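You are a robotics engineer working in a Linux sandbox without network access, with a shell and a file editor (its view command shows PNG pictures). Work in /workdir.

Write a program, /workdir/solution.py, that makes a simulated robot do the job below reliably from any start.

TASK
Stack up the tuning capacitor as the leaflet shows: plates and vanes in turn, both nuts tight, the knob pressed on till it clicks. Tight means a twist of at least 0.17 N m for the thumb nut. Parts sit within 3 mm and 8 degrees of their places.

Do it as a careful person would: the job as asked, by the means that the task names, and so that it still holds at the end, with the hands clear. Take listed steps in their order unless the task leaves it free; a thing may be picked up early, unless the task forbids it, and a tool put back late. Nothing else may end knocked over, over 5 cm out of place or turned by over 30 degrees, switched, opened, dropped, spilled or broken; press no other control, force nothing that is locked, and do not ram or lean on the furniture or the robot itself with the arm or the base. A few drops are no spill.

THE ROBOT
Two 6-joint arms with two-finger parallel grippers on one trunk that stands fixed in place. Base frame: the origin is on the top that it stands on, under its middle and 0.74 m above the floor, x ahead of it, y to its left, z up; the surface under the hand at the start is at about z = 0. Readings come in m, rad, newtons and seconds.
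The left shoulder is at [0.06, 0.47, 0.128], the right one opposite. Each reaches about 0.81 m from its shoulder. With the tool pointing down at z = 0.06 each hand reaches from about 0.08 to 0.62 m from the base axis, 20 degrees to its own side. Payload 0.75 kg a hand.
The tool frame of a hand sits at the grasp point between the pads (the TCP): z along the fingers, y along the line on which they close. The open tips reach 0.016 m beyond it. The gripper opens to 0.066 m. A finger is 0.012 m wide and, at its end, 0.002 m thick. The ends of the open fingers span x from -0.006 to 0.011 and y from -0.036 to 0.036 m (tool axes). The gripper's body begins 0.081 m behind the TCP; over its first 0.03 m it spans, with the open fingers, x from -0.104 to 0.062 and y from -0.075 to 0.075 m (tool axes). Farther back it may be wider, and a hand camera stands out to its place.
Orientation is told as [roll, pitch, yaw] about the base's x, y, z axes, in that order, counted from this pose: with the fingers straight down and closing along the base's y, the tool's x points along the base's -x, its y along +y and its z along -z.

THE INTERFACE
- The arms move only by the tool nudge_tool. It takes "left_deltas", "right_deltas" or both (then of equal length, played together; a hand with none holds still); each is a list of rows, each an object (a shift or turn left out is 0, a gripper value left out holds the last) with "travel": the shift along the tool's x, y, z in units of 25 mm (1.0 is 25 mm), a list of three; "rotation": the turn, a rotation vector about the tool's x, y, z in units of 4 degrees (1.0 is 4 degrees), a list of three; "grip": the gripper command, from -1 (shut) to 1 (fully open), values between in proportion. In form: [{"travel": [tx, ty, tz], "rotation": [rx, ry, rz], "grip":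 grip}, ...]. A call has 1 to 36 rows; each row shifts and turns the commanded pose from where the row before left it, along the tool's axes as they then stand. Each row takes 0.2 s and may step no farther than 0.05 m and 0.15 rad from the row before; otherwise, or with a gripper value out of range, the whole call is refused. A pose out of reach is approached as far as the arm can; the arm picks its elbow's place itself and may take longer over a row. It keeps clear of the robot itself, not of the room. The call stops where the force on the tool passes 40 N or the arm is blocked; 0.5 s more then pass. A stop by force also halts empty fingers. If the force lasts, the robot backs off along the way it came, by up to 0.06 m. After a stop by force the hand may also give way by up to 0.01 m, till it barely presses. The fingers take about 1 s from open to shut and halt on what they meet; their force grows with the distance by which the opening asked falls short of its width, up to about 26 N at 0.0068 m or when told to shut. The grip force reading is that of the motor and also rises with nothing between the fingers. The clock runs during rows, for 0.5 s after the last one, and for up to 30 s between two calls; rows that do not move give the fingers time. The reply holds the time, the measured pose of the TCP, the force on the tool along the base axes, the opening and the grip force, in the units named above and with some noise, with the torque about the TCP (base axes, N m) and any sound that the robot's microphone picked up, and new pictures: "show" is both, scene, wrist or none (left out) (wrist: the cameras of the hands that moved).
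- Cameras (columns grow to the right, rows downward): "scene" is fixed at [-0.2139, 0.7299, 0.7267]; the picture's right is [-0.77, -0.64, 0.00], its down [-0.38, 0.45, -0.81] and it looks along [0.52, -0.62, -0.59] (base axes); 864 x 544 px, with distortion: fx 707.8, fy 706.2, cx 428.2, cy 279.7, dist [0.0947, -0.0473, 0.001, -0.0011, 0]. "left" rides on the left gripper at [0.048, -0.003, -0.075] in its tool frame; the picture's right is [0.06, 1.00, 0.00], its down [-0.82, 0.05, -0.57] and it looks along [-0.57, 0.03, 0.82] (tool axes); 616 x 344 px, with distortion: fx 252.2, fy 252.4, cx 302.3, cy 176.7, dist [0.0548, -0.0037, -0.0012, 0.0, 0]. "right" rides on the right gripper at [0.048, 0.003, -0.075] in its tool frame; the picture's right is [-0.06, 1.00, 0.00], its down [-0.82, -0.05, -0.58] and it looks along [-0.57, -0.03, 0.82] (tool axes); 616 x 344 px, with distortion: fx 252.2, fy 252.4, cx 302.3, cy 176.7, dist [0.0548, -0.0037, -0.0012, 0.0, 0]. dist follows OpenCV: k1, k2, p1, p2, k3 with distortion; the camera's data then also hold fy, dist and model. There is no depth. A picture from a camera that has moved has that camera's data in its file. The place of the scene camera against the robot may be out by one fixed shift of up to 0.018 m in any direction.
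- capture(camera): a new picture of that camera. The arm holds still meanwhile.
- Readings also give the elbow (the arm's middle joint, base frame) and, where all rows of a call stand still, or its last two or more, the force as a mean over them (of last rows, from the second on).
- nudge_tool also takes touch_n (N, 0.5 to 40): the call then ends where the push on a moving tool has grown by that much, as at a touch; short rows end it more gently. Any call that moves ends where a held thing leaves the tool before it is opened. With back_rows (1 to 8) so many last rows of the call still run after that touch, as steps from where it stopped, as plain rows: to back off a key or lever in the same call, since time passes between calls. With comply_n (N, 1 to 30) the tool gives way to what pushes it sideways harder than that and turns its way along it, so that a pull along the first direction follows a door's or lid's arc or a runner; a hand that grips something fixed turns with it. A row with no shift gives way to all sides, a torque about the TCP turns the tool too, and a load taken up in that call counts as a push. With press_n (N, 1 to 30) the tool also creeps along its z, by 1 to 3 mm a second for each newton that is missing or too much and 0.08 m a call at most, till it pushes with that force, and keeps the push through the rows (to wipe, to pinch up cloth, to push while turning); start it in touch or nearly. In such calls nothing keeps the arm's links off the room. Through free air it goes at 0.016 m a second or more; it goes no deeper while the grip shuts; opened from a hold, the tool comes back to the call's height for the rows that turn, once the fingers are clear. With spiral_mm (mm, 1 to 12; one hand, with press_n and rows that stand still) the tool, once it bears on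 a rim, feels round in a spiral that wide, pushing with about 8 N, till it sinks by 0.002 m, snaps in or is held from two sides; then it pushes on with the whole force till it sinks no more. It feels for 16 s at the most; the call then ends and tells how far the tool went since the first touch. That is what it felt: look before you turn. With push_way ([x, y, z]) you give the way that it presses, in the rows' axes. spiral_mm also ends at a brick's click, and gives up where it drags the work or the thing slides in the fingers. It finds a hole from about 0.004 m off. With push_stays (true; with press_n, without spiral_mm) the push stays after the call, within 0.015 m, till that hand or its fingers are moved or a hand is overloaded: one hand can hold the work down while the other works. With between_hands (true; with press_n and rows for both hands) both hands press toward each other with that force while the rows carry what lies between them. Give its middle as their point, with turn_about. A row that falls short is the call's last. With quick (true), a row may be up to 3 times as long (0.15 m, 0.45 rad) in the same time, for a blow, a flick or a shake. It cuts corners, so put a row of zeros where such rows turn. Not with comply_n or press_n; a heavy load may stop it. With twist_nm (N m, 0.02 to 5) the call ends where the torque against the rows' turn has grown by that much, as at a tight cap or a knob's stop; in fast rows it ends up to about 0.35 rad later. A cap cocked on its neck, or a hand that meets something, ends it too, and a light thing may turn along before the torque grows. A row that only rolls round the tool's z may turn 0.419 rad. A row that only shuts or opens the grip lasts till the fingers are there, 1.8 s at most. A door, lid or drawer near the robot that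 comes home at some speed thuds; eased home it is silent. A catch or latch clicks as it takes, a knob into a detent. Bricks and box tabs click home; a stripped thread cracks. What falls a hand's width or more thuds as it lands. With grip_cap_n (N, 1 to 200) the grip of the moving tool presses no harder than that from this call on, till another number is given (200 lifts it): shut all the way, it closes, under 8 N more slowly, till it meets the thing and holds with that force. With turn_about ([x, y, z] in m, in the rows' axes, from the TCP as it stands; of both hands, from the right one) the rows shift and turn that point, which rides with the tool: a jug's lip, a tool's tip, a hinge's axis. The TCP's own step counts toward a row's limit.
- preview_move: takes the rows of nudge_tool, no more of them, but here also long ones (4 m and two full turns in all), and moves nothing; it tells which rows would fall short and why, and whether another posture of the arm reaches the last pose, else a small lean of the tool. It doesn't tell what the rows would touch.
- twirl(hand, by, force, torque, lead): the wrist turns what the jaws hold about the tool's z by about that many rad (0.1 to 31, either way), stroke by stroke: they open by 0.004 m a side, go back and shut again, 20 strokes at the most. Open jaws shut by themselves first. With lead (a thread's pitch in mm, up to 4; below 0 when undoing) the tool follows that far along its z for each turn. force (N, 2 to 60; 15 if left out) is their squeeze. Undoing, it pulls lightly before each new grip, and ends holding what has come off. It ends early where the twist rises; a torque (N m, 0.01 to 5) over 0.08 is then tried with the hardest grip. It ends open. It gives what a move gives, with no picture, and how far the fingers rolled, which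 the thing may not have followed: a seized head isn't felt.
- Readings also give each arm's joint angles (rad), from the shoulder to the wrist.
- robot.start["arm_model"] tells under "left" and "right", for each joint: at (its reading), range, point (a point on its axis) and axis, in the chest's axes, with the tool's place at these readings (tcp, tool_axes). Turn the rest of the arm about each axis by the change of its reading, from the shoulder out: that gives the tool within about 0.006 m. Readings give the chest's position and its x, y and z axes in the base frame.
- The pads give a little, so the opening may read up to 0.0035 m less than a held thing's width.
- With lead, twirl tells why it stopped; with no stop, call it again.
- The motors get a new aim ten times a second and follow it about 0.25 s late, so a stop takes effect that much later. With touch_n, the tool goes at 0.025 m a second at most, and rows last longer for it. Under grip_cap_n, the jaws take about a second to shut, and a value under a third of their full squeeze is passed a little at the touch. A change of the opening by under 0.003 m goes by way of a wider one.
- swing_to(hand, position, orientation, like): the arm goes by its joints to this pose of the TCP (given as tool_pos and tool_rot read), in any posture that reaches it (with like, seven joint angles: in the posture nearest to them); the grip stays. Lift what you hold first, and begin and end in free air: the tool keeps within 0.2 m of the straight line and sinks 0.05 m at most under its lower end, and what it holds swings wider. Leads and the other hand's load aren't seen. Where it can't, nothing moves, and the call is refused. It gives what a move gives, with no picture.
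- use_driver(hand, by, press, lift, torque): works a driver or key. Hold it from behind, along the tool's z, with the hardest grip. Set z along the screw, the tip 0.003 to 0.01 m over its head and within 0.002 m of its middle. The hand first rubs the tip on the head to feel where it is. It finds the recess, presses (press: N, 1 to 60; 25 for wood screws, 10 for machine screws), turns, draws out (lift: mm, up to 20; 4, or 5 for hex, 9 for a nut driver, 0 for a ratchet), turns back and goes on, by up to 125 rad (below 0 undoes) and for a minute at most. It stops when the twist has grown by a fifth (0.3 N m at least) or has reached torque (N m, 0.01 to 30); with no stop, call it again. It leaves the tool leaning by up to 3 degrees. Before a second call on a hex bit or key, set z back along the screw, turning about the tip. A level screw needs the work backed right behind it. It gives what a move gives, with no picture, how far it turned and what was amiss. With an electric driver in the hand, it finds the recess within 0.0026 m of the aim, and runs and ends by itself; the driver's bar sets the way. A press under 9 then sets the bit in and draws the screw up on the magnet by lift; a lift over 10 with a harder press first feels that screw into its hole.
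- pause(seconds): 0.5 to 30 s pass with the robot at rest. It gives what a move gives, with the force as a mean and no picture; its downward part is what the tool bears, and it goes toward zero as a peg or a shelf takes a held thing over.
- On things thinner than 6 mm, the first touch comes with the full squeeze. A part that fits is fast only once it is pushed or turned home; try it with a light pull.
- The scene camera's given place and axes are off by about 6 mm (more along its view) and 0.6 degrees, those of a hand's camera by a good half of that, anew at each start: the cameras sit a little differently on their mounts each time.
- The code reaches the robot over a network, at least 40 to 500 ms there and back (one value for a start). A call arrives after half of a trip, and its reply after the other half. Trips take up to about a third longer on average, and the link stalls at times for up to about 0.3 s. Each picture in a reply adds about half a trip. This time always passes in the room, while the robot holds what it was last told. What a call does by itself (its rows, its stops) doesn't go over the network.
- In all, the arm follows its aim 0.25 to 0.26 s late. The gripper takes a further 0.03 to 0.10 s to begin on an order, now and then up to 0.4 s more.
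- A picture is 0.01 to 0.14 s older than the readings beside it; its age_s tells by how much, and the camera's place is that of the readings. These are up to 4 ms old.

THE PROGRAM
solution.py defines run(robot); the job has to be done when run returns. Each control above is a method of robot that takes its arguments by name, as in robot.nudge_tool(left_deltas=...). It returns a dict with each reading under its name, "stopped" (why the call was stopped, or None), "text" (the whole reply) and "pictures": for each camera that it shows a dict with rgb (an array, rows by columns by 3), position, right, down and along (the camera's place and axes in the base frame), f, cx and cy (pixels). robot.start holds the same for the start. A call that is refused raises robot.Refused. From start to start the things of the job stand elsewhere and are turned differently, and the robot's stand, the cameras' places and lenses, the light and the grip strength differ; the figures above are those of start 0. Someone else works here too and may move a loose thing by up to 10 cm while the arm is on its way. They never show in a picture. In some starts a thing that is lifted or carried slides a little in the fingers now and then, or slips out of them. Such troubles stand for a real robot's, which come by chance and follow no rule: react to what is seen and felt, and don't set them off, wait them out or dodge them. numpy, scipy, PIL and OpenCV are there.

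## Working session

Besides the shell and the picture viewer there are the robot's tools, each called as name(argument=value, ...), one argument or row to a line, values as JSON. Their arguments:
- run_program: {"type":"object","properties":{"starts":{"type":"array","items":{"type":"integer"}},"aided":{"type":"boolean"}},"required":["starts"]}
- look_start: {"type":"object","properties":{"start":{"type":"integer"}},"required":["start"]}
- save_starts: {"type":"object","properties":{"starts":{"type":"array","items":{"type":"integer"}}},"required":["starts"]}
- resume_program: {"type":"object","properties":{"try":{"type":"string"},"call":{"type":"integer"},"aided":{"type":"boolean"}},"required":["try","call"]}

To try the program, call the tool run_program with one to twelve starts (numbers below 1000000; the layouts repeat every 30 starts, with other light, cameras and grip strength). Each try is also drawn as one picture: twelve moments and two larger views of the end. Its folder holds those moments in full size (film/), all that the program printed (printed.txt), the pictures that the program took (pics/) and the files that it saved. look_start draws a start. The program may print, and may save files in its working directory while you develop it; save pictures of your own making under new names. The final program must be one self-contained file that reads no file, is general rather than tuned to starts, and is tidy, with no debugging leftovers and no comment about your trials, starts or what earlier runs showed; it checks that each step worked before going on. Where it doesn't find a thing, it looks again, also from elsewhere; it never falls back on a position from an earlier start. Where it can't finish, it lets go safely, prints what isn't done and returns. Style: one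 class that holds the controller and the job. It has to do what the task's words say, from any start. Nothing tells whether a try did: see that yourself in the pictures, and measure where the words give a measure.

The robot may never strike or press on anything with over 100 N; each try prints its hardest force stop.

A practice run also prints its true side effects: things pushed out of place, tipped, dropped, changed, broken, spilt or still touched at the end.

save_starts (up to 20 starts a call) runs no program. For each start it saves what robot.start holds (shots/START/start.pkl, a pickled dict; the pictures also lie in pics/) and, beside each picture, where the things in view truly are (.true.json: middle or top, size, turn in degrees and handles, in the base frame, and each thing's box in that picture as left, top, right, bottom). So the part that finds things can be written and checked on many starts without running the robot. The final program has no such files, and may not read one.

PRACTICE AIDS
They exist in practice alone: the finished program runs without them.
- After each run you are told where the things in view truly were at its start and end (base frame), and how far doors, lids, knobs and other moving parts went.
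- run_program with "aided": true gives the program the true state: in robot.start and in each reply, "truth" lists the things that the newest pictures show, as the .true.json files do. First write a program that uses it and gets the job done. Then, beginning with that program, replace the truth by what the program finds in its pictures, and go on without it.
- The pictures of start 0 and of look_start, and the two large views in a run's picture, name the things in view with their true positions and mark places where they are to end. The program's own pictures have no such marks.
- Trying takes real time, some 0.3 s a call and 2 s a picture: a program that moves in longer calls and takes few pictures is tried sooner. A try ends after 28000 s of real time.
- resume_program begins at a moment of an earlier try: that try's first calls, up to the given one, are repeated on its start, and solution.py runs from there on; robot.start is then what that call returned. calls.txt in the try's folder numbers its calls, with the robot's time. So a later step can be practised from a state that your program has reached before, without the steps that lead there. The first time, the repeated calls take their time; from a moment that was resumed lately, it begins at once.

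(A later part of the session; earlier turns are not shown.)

```bash
cd /workdir && wc -l src/*.py && cat b.sh
```

```text
   107 src/a_geom.py
   176 src/b_shape.py
   153 src/c_view.py
    92 src/d_arm.py
   174 src/e_parts.py
    95 src/f_calib.py
    51 src/g_map.py
    95 src/h_find.py
   209 src/m_motion.py
   177 src/n_see.py
   228 src/o_hand.py
   205 src/p_mount.py
   159 src/q_base.py
    56 src/r_parts.py
   130 src/s_job.py
  2107 total
#!/bin/bash
cd /workdir; cat src/*.py exp/dbg.py exp/$1.py > solution.py; python3 -m py_compile solution.py
```

```bash
cd /workdir && cat src/m_motion.py src/n_see.py
```

```text
# ---------------------------------------------------------------- the controller and the job

OPEN = 0.066


class CapacitorJob:
    def __init__(self, robot):
        self.robot = robot
        self.arms = [self.new_arm('left', (-1, 1, 1, -1, 1, -1)), self.new_arm('right', (1, 1, 1, 1, 1, 1))]
        self.reply, self.sounds = None, ''
        self.note(robot.start)
        self.sightings, self.marks = [], []
        self.base, self.base_fresh = None, False
        self.leaflet = None
        self.back_wall, self.side_wall, self.table_edge = 0.68, -0.6, 0.6
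        self.mat = np.zeros(GRID.shape[:2], bool)
        self.parts, self.lost, self.stack = [], [], []
        self.log = []  #dbg

    def new_arm(self, hand, signs):
        start = self.robot.start
        shoulder = np.add(start['chest position'], start['arm_model'][hand]['point'][1])
        seat = inv(read_pose(start, hand)) @ view_of(start['pictures'][hand]).T
        q = inverse(shoulder, read_pose(start, hand))
        return Record(hand=hand, shoulder=shoulder, signs=np.array(signs), side=np.sign(shoulder[1]), seat=seat,
                      errors=np.zeros(21), q=q, aim=q, aim_known=False, width=0.0, load=None)

    # ------------------------------------------------------------ moving

    def note(self, reply):
        self.reply = reply
        self.sounds += str(reply.get('heard') or '')
        for arm in self.arms:
            angles = np.delete(reply[arm.hand + '_joint angles'], 2) * arm.signs
            finer = inverse(arm.shoulder, read_pose(reply, arm.hand))
            arm.q = finer if finer is not None and np.abs(finer - angles).max() < 0.02 else angles
            arm.width = reply[arm.hand + '_grip_width']
        if reply['stopped']: self.say('STOPPED', reply['stopped'])  #dbg
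        return reply

    def swing(self, arm, q):
        """Swings to the joint angles q, which also makes the commanded pose known again."""
        aim = q - DROOP * weight_torques(q)
        T = forward(arm.shoulder, aim)
        try:
            self.note(self.robot.swing_to(hand=arm.hand, position=T[:3, 3].tolist(),
                                          orientation=Rotation.from_matrix(T[:3, :3] @ DOWN).as_euler('xyz').tolist(),
                                          like=np.insert(aim * arm.signs, 2, 0).tolist()))
        except self.robot.Refused:
            self.say('SWING REFUSED')  #dbg
            return
        arm.aim_known = not self.reply['stopped']
        arm.aim = aim if arm.aim_known else arm.q

    def play(self, arm, rows, aim, grip, **options):
        """Runs rows that bring the motors' aim to these joint angles; tells whether the arm went unhindered."""
        if grip is not None:
            rows[0] = {**rows[0], 'grip': float(np.clip(2 * grip / OPEN - 1, -1, 1))}
        for first in range(0, len(rows), 36):
            chosen = options if first + 36 >= len(rows) else {k: v for k, v in options.items() if k != 'show'}
            self.note(self.robot.nudge_tool(**{arm.hand + '_deltas': rows[first:first + 36]}, **chosen))
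            if self.reply['stopped']:
                arm.aim, arm.aim_known = arm.q, False
                if arm.load is not None and 'left the tool' in self.reply['stopped']:
                    self.give_up_load(arm)
                return False
        arm.aim, arm.aim_known = (arm.q, False) if 'press_n' in options else (aim, arm.aim_known)
        return True

    def send(self, arm, aims, stride=0.04, still=1, grip=None, **options):
        """Leads the motors' aim through these joint angles."""
        path = [arm.aim]
        for aim in aims:
            path += joint_steps(arm.shoulder, path[-1], aim, stride, min(0.135, 5 * stride))
        path += path[-1:] * still
        return self.play(arm, rows_between([forward(arm.shoulder, q) for q in path]), path[-1], grip, **options)

    def roll(self, arm, to, grip=None, step=0.4, **options):
        """Sets the grip, if given, and then rolls the hand about its fingers to this angle of the last joint."""
        count = int(abs(to - arm.aim[5]) / step) + 1
        rows = [{}] * (grip is not None) + [{'rotation': [0, 0, float(to - arm.aim[5]) / count / (4 * DEG)]}] * count
        return self.play(arm, rows, np.r_[arm.aim[:5], to], grip, **options)

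    def move(self, arm, readings, **options):
        """Goes through these joint readings, aiming beyond each for the joints' sag and friction."""
        aims, before = [], arm.q
        for q in readings:
            aims.append(q - DROOP * weight_torques(q) + LAG * np.clip((q - before) / 0.002, -1, 1))
            before = q
        return self.send(arm, aims, **options)

    def slide(self, arm, start, end, step=0.01, **options):
        """Moves the tool along the straight line between two poses, as far as that is in reach."""
        count = int(np.ceil(norm(end[:3, 3] - start[:3, 3]) / step + 1e-9))
        readings = [readings_for(arm, between(start, end, share)) for share in np.arange(1, count + 1) / count]
        return self.move(arm, [q for q in readings if q is not None] or [arm.q], **options)

    def retreat(self, arm, end, **options):
        return self.slide(arm, true_tool(arm, arm.q), end, **options)

    def settle(self, arm, q, points, tolerance):
        """Comes down onto the readings q again and again till the tool's points lie within tolerance in x and y."""
        wanted = apply(true_tool(arm, q), points)
        aim = q - DROOP * weight_torques(q) + LAG
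        for attempt in range(12):
            back = aim - LAG - (0.012, 0.025, 0.02, 0.025, 0.025, 0.025)
            if not self.send(arm, [back, back, aim], stride=0.012):
                return False
            miss = apply(true_tool(arm, arm.q), points) - wanted
            if np.linalg.norm(miss[:, :2], axis=1).max() < tolerance * (1 + 0.08 * attempt) and abs(miss[0, 2]) < 0.004:
                break
            aim = aim + (q - arm.q) / (attempt + 1.3)
        self.say('settle', attempt + 1, miss.ravel() * 1e3)  #dbg
        return True

    def can_follow(self, arm, readings):
        """Whether the controller, which keeps clear of the robot's own body, would go through these readings."""
        rows = rows_between([forward(arm.shoulder, q) for q in (arm.aim, *readings)])
        return 'fall short' not in self.robot.preview_move(**{arm.hand + '_deltas': rows})['text']

    def set_grip(self, arm, width):
        return self.send(arm, [], still=2, grip=width)

    # ------------------------------------------------------------ keeping clear

    def beyond_room(self, points, with_base=True):
        """How far each point is from the walls, the leaflet, the mast and the capacitor."""
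        gaps = [self.back_wall - points[:, 0], points[:, 1] - self.side_wall,
                beyond_column(points, (0, 0), 0.03, 2.0), beyond_column(points, (0, 0), 0.056, 0.075)]
        if self.leaflet is not None:
            gaps.append(beyond_leaflet(points, self.leaflet))
        if with_base and self.base is not None:
            gaps.append(beyond_base(points, self.base))
        return np.min(gaps, 0)

    def clearance(self, arm, q, width=OPEN, load=None, with_base=True):
        """The least gap between the arm, with what it carries, and what it must not touch."""
        T = true_tool(arm, q)
        hand = hand_spheres(width)
        if load is not None:
            carried = apply(load.T, load.kind.points[::12])
            hand = np.vstack([hand, np.c_[carried, np.full(len(carried), 0.003)]])
        centres, radii = apply(T, hand[:, :3]), hand[:, 3]
        links = link_spheres(arm, q)
        own = np.minimum.reduce([beyond_column(centres, arm.shoulder, 0.102, 0.077),
                                 beyond_column(centres, arm.shoulder, 0.06, 0.15),
                                 beyond_rod(centres, arm.shoulder, links[-1, :3], 0.02)])
        return min((np.minimum(self.beyond_room(centres, with_base), own) - radii).min(),
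                   (self.beyond_room(links[:, :3]) - links[:, 3]).min(),
                   (centres[8:16, 2] - radii[8:16]).min() - 0.02)

    def route(self, arm, goal, wary):
        """Joint readings to pass through on the way to goal: the first of several ways that is clear enough."""
        def raised(q):
            T = true_tool(arm, q)
            rise = max(0.0, 0.165 - T[2, 3])
            above = readings_for(arm, shift(z=rise) @ T)
            return q - (0, rise / max(0.4, norm(T[:3, 3] - arm.shoulder)), 0, 0, 0, 0) if above is None else above

        def drawn_in(q, roll):
            return np.array([q[0], -0.1, 1.7, 0, 1.54, roll])

        def margin(q):
            height = true_tool(arm, q)[2, 3] - (0.05 if arm.load is None else 0.07)
            return min(self.clearance(arm, q, max(arm.width, 0.03), arm.load), height)

        a, b = arm.q, goal
        inner = [drawn_in(a, a[5]), drawn_in(b, b[5])]
        ways = [[], [raised(a), raised(b)], [raised(a), inner[0], raised(b)], [raised(a), inner[1], raised(b)],
                inner, [raised(a), *inner, raised(b)], [raised(a), inner[0], drawn_in(b, a[5]), inner[1], raised(b)]]
        ways = ways[5:] if wary else ways
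        enough = min(0.025, margin(a), margin(b)) - 0.003
        margins = []
        for way in ways:
            stops = [a, *way, b]
            margins.append(min((margin(q) for one, other in zip(stops, stops[1:])
                                for q in joint_steps(arm.shoulder, one, other, 0.025, 0.2)), default=enough))
            if margins[-1] >= enough:
                break
        if max(margins) < enough: self.say('TIGHT ROUTE', enough, margins)  #dbg
        return [*ways[int(np.argmax(margins))], b]

    def travel(self, arm, goal, **options):
        """Goes to the readings goal; if it meets something on the way, it tries once more, drawn in and high up."""
        for wary in (False, True):
            if not arm.aim_known:
                self.swing(arm, arm.q)
            if self.move(arm, self.route(arm, goal, wary), **options):
                return True
        return False

    def rise(self, arm, height, **options):
        """Draws the hand straight up till its fingertips are at this height."""
        T = true_tool(arm, arm.q)
        if not arm.aim_known:
            self.swing(arm, arm.q)
        return self.slide(arm, T, shift(z=max(0.005, height + TIP - T[2, 3])) @ T, **options)

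    def park(self, arm):
        home = np.array([-0.2 * arm.side, -0.3, 1.7, 0, 1.74, np.clip(arm.q[5], -1, 1)])
        if np.abs(arm.q - home).max() > 0.08:
            self.travel(arm, home, still=0)

    def make_way(self, arm):
        for other in self.arms:
            if other is not arm:
                self.park(other)

    # ------------------------------------------------------------ seeing

    def look(self, arm, q=None, **options):
        """Travels to q, if given, and takes a picture with the hand's camera."""
        if q is None or not self.travel(arm, q, show='wrist', still=2, **options):
            self.send(arm, [], show='wrist')
        return self.wrist_view(arm, self.reply)

    def wrist_view(self, arm, reply):
        view = view_of(reply['pictures'][arm.hand])
        view.arm, view.q, view.width = arm, arm.q, arm.width
        view.T = true_tool(arm, arm.q) @ camera_seat(arm)
        mask_fingers(view, camera_seat(arm), max(arm.width, 0.002))
        view.mat = mat_mask(view)
        view.mat_colour = np.log(np.median(view.image[view.mat], 0) + 4) if view.mat.any() else np.log(np.full(3, 100))
        return view

    def survey(self, turned=0.0, height=0.3):
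        """Pictures from high up that together show the whole table."""
        views = []
        for arm in self.arms:
            self.make_way(arm)
            poses = [pose(rot_z(heading * arm.side + turned) @ DOWN, (x, y * arm.side, height)) for x, y, heading in SURVEY]
            readings = [q for q in (readings_for(arm, T) for T in poses) if q is not None and self.clearance(arm, q) > 0.02]
            views += [self.look(arm, q, grip=OPEN) for q in sorted(readings, key=lambda q: q[5])]
        return views

    def look_around(self, target, distance, count):
        """Pictures of a place from count sides, taken by the nearer arm."""
        arm = min(self.arms, key=lambda arm: norm(arm.shoulder - target))
        options, views = self.viewpoints(arm, target, distance, 18 * DEG, 0.02), []
        self.make_way(arm)
        while options and len(views) < count:
            views.append(self.look(arm, next_viewpoint(options, [view.q for view in views]).q, grip=OPEN))
        return views

    def map_table(self, views):
        """Finds the bare mat, the walls at its edges and the leaflet, by what is now known of the arms."""
        for view in views:
            view.T = true_tool(view.arm, view.q) @ camera_seat(view.arm)
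        self.mat = np.any([mat_at(view, GRID) > 0 for view in views], 0)
        solid = cv2.morphologyEx(self.mat.astype(np.uint8), cv2.MORPH_OPEN, np.ones((5, 5)))
        self.back_wall = GRID[solid.sum(1) > 25, 0, 0].max()
        self.side_wall = GRID[0, solid.sum(0) > 25, 1].min()
        self.table_edge = GRID[0, solid.sum(0) > 25, 1].max()
        self.leaflet = fit_leaflet(views)
        self.say('map', self.back_wall, self.side_wall, self.table_edge, twist_of(self.leaflet))  #dbg

    def viewpoints(self, arm, target, distance, angle, margin):
        """Readings from which the camera sees target at this distance, this angle off the tool's axis."""
        outward = rot_z(np.arctan2(*(target - arm.shoulder)[1::-1]))
        sight = np.array([-np.sin(angle), 0, np.cos(angle)])
        found = []
        for lean, sideways in itertools.product((0, -0.35, 0.3, 0.6, 0.85), (0, -0.3, 0.3)):
            for heading in np.arange(-5, 6) * 0.55:
                rot = outward @ turn((sideways, -lean, 0)) @ rot_z(heading) @ DOWN
                way = rot @ sight
                T = pose(rot, target - distance * way - rot @ arm.seat[:3, 3])
                q = readings_for(arm, T) if way[2] < -0.55 and T[2, 3] > 0.045 + margin else None
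                if q is not None and self.clearance(arm, q) > margin:
                    found.append(Record(q=q, way=way, lean=np.hypot(lean, sideways)))
        return found

    def sight_fingers(self, arm, view):
        """Measures how the camera sits on the hand from the outline of the fingers."""
        bare = Record(**{**vars(view), 'clear': np.pad(np.ones_like(view.clear)[4:-4, 4:-4], 4), 'responses': None})
        guesses = [inv(camera_seat(arm)) @ shift(z=z) for z in (-0.004, 0, 0.004)]
        fit = best_fit(bare, finger_shape(view.width), guesses, 20, [0.004] * 3 + [0.005] * 3)
        if fit is not None and fit.score > 0.55:
            self.sightings.append(sighting_of(view, fit, None, [0.0001] * 3 + [0.001] * 3))
        self.say('fingers', arm.hand, fit and fit.score)  #dbg

    def sight_base(self, view, doubt):
        """Fits the base in a wrist view, where it is expected within doubt (m); None if it is not there."""
        T = inv(view.T) @ self.base
        steps = (-1, 0, 1) if doubt > 0.006 else (0,)
        guesses = [turned_about(T @ shift(z=0.5 * doubt * z), BASE.middle, turn(np.array(tip) * min(2 * doubt, 0.06)))
                   for z in steps for tip in itertools.product(steps, repeat=3)]
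        span = min(doubt * view.f[0] / norm(T[:3, 3]) * 1.5 + 3, 60)
        fit = best_fit(view, stacked_shape(self.stack), guesses, span, [0.01] * 3 + [0.1] * 3)
        self.say('base', view.arm.hand, fit and (fit.score, fit.count, twist_of(inv(T) @ fit.T) * 1e3))  #dbg
        return fit if fit is not None and fit.score > 0.5 and fit.count > 60 else None

    def calibrate(self, arm, count, doubt):
        """Looks at the base from count sides, and learns from that where the base, the tool and the camera are."""
        self.make_way(arm)
        taken, good = [], 0
        while good < count and len(taken) < 2 + 2 * good:
            target = apply(self.base, (0, 0, 0.03))
            options = (self.viewpoints(arm, target, 0.22, 20 * DEG, 0.015 + doubt)
                       or self.viewpoints(arm, target, 0.3, 30 * DEG, 0.015 + doubt))
            if not options:
                break
            taken.append(next_viewpoint(options, taken).q)
            view = self.look(arm, taken[-1], grip=OPEN)
            if sum(s.arm is arm and s.mark is None for s in self.sightings) < 3:
                self.sight_fingers(arm, view)
            fit = self.sight_base(view, doubt)
            if fit is not None:
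                self.sightings.append(sighting_of(view, fit, len(self.marks) - 1, [0.0003] * 3 + [0.002] * 3))
                self.marks = adjust(self.arms, self.sightings, self.marks)
                self.base = self.marks[-1]
                good += 1
                doubt = max(0.005, doubt / 2.2)
        self.say('calibrated', arm.hand, arm.errors[:6] / DEG, arm.errors[12:15] * 1e3, twist_of(self.base))  #dbg
        return good >= min(count, 3)

    def locate(self, view, kind, T, doubt, thorough):
        """Fits a loose part that is expected within doubt (m) of T; thorough, it tries all leans and turns."""
        middle = apply(T, kind.middle)
        if not thorough:
            rotations = [T[:3, :3] @ turn(tip) for tip in 0.1 * np.vstack([np.zeros(3), np.eye(3), -np.eye(3)])]
            heights = middle[2] + np.array([-0.003, 0.003])
        else:
            leans = (0.2, 0.45, 0.8, 1.57) if kind.round else (0.2, 0.42)
            tips = [np.eye(3)] + [turn(rot_z(a)[:, 0] * lean) for lean in leans for a in np.arange(8) * np.pi / 4]
            yaws = (0,) if kind.round else yaw_of(T) + np.array([-0.09, 0, 0.09])
            rotations = [tip @ rot_z(yaw) for tip in tips for yaw in yaws]
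            heights = (0.006, 0.014, 0.022) if kind.round else (0.008, 0.019)
        back = inv(view.T)
        guesses = [back @ pose(rot, (*middle[:2], z) - rot @ kind.middle) for rot in rotations for z in heights]
        span = min(doubt * view.f[0] / norm(apply(back, middle)) + 3, 50)
        covers = [] if self.base is None else [(BASE.shape, back @ self.base)]
        fit = best_fit(view, kind.shape, guesses, span, [0.01] * 3 + [0.2] * 3, covers, 8)
        if kind.round:
            upright = [back @ shift(*middle[:2], z - kind.middle[2]) for z in heights]
            fit = plainer(best_fit(view, kind.shape, upright, span, [0.01] * 3 + [0.005] * 3, covers), fit)
        self.say('locate', kind.name, fit and (fit.score, fit.count, apply(view.T @ fit.T, kind.middle), tilt_of(view.T @ fit.T) / DEG))  #dbg
        if fit is None or fit.score < kind.least_score or fit.count < 25:
            return None
        return placed_fit(view, kind, fit)

    def sight_part(self, view, part):
        """Improves what is known of a part's pose by a close view; tells whether the part is there."""
        seen = None if part.view is None else self.locate(view, part.kind, part.T, 0.005, False)
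        if seen is None or seen.score < 0.7:
            fits = [seen, self.locate(view, part.kind, part.T, 0.015, True)]
            seen = max((fit for fit in fits if fit is not None), key=lambda fit: fit.score, default=None)
        if seen is None or seen.score + colour_merit(view, part.kind, seen.T) < part.kind.least_score - 0.08:
            return False
        seen = seen if part.spread is None else fuse(part.kind, part, seen)
        part.T, part.spread, part.score, part.view = seen.T, seen.spread, seen.score, view
        return True

    def base_below(self, view):
        """The base's pose as the hand over it sees it, past the part that it carries; None if it is not there."""
        load = view.arm.load
        covers = [] if load is None else [(load.kind.shape, inv(camera_seat(view.arm)) @ load.T)]
        expected = inv(view.T) @ self.base
        sigma = (0.003, 0.003, 0.001, 0.004, 0.004, 0.03)
        for span, turns, least in ((12, 1, 0.5), (40, 4, 0.65)):
            guesses = [expected @ flat(0, 0, yaw) for yaw in np.arange(-turns, turns + 1) * 0.035]
            fit = best_fit(view, stacked_shape(self.stack), guesses, span, sigma, covers, 2)
            self.say('below', fit and (fit.score, fit.count, twist_of(inv(expected) @ fit.T) * 1e3))  #dbg
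            if fit is not None and fit.score > least and fit.count > 25:
                seen = view.T @ fit.T
                if fit.count > 50 and np.linalg.norm(apply(seen, PINS) - apply(self.base, PINS), axis=1).max() > 0.005:
                    self.base = flat(*seen[:2, 3], yaw_of(seen))
                return seen
        return None

    def inspect_load(self, view, doubt):
        """Measures how the carried part sits in the hand; tells whether it is there."""
        arm, load = view.arm, view.arm.load
        seat = camera_seat(arm)
        contact = apply(inv(load.T), (0.003, 0, TIP - 0.004))
        tips = np.vstack([np.zeros(3), np.eye(3), -np.eye(3), 2 * np.eye(3)[:2], -2 * np.eye(3)[:2]]) * 20 * doubt
        guesses = [inv(seat) @ shift(z=z) @ turned_about(load.T, contact, turn(tip)) for tip in tips for z in (-doubt / 2, doubt / 2)]
        fit = best_fit(view, load.kind.shape, guesses, 3 + doubt * 3500, [0.003] * 3 + [0.1] * 3)
        if load.kind.round:
            fit = plainer(best_fit(view, load.kind.shape, guesses[:2], 3 + doubt * 3500, [0.003] * 3 + [0.005] * 3), fit)
        self.say('load', fit and (fit.score, fit.count, twist_of(inv(load.T) @ seat @ fit.T) * 1e3))  #dbg
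        if fit is None or fit.score < load.kind.least_score - 0.1 or fit.count < 15:
            return False
        load.T = seat @ fit.T
        return True
```

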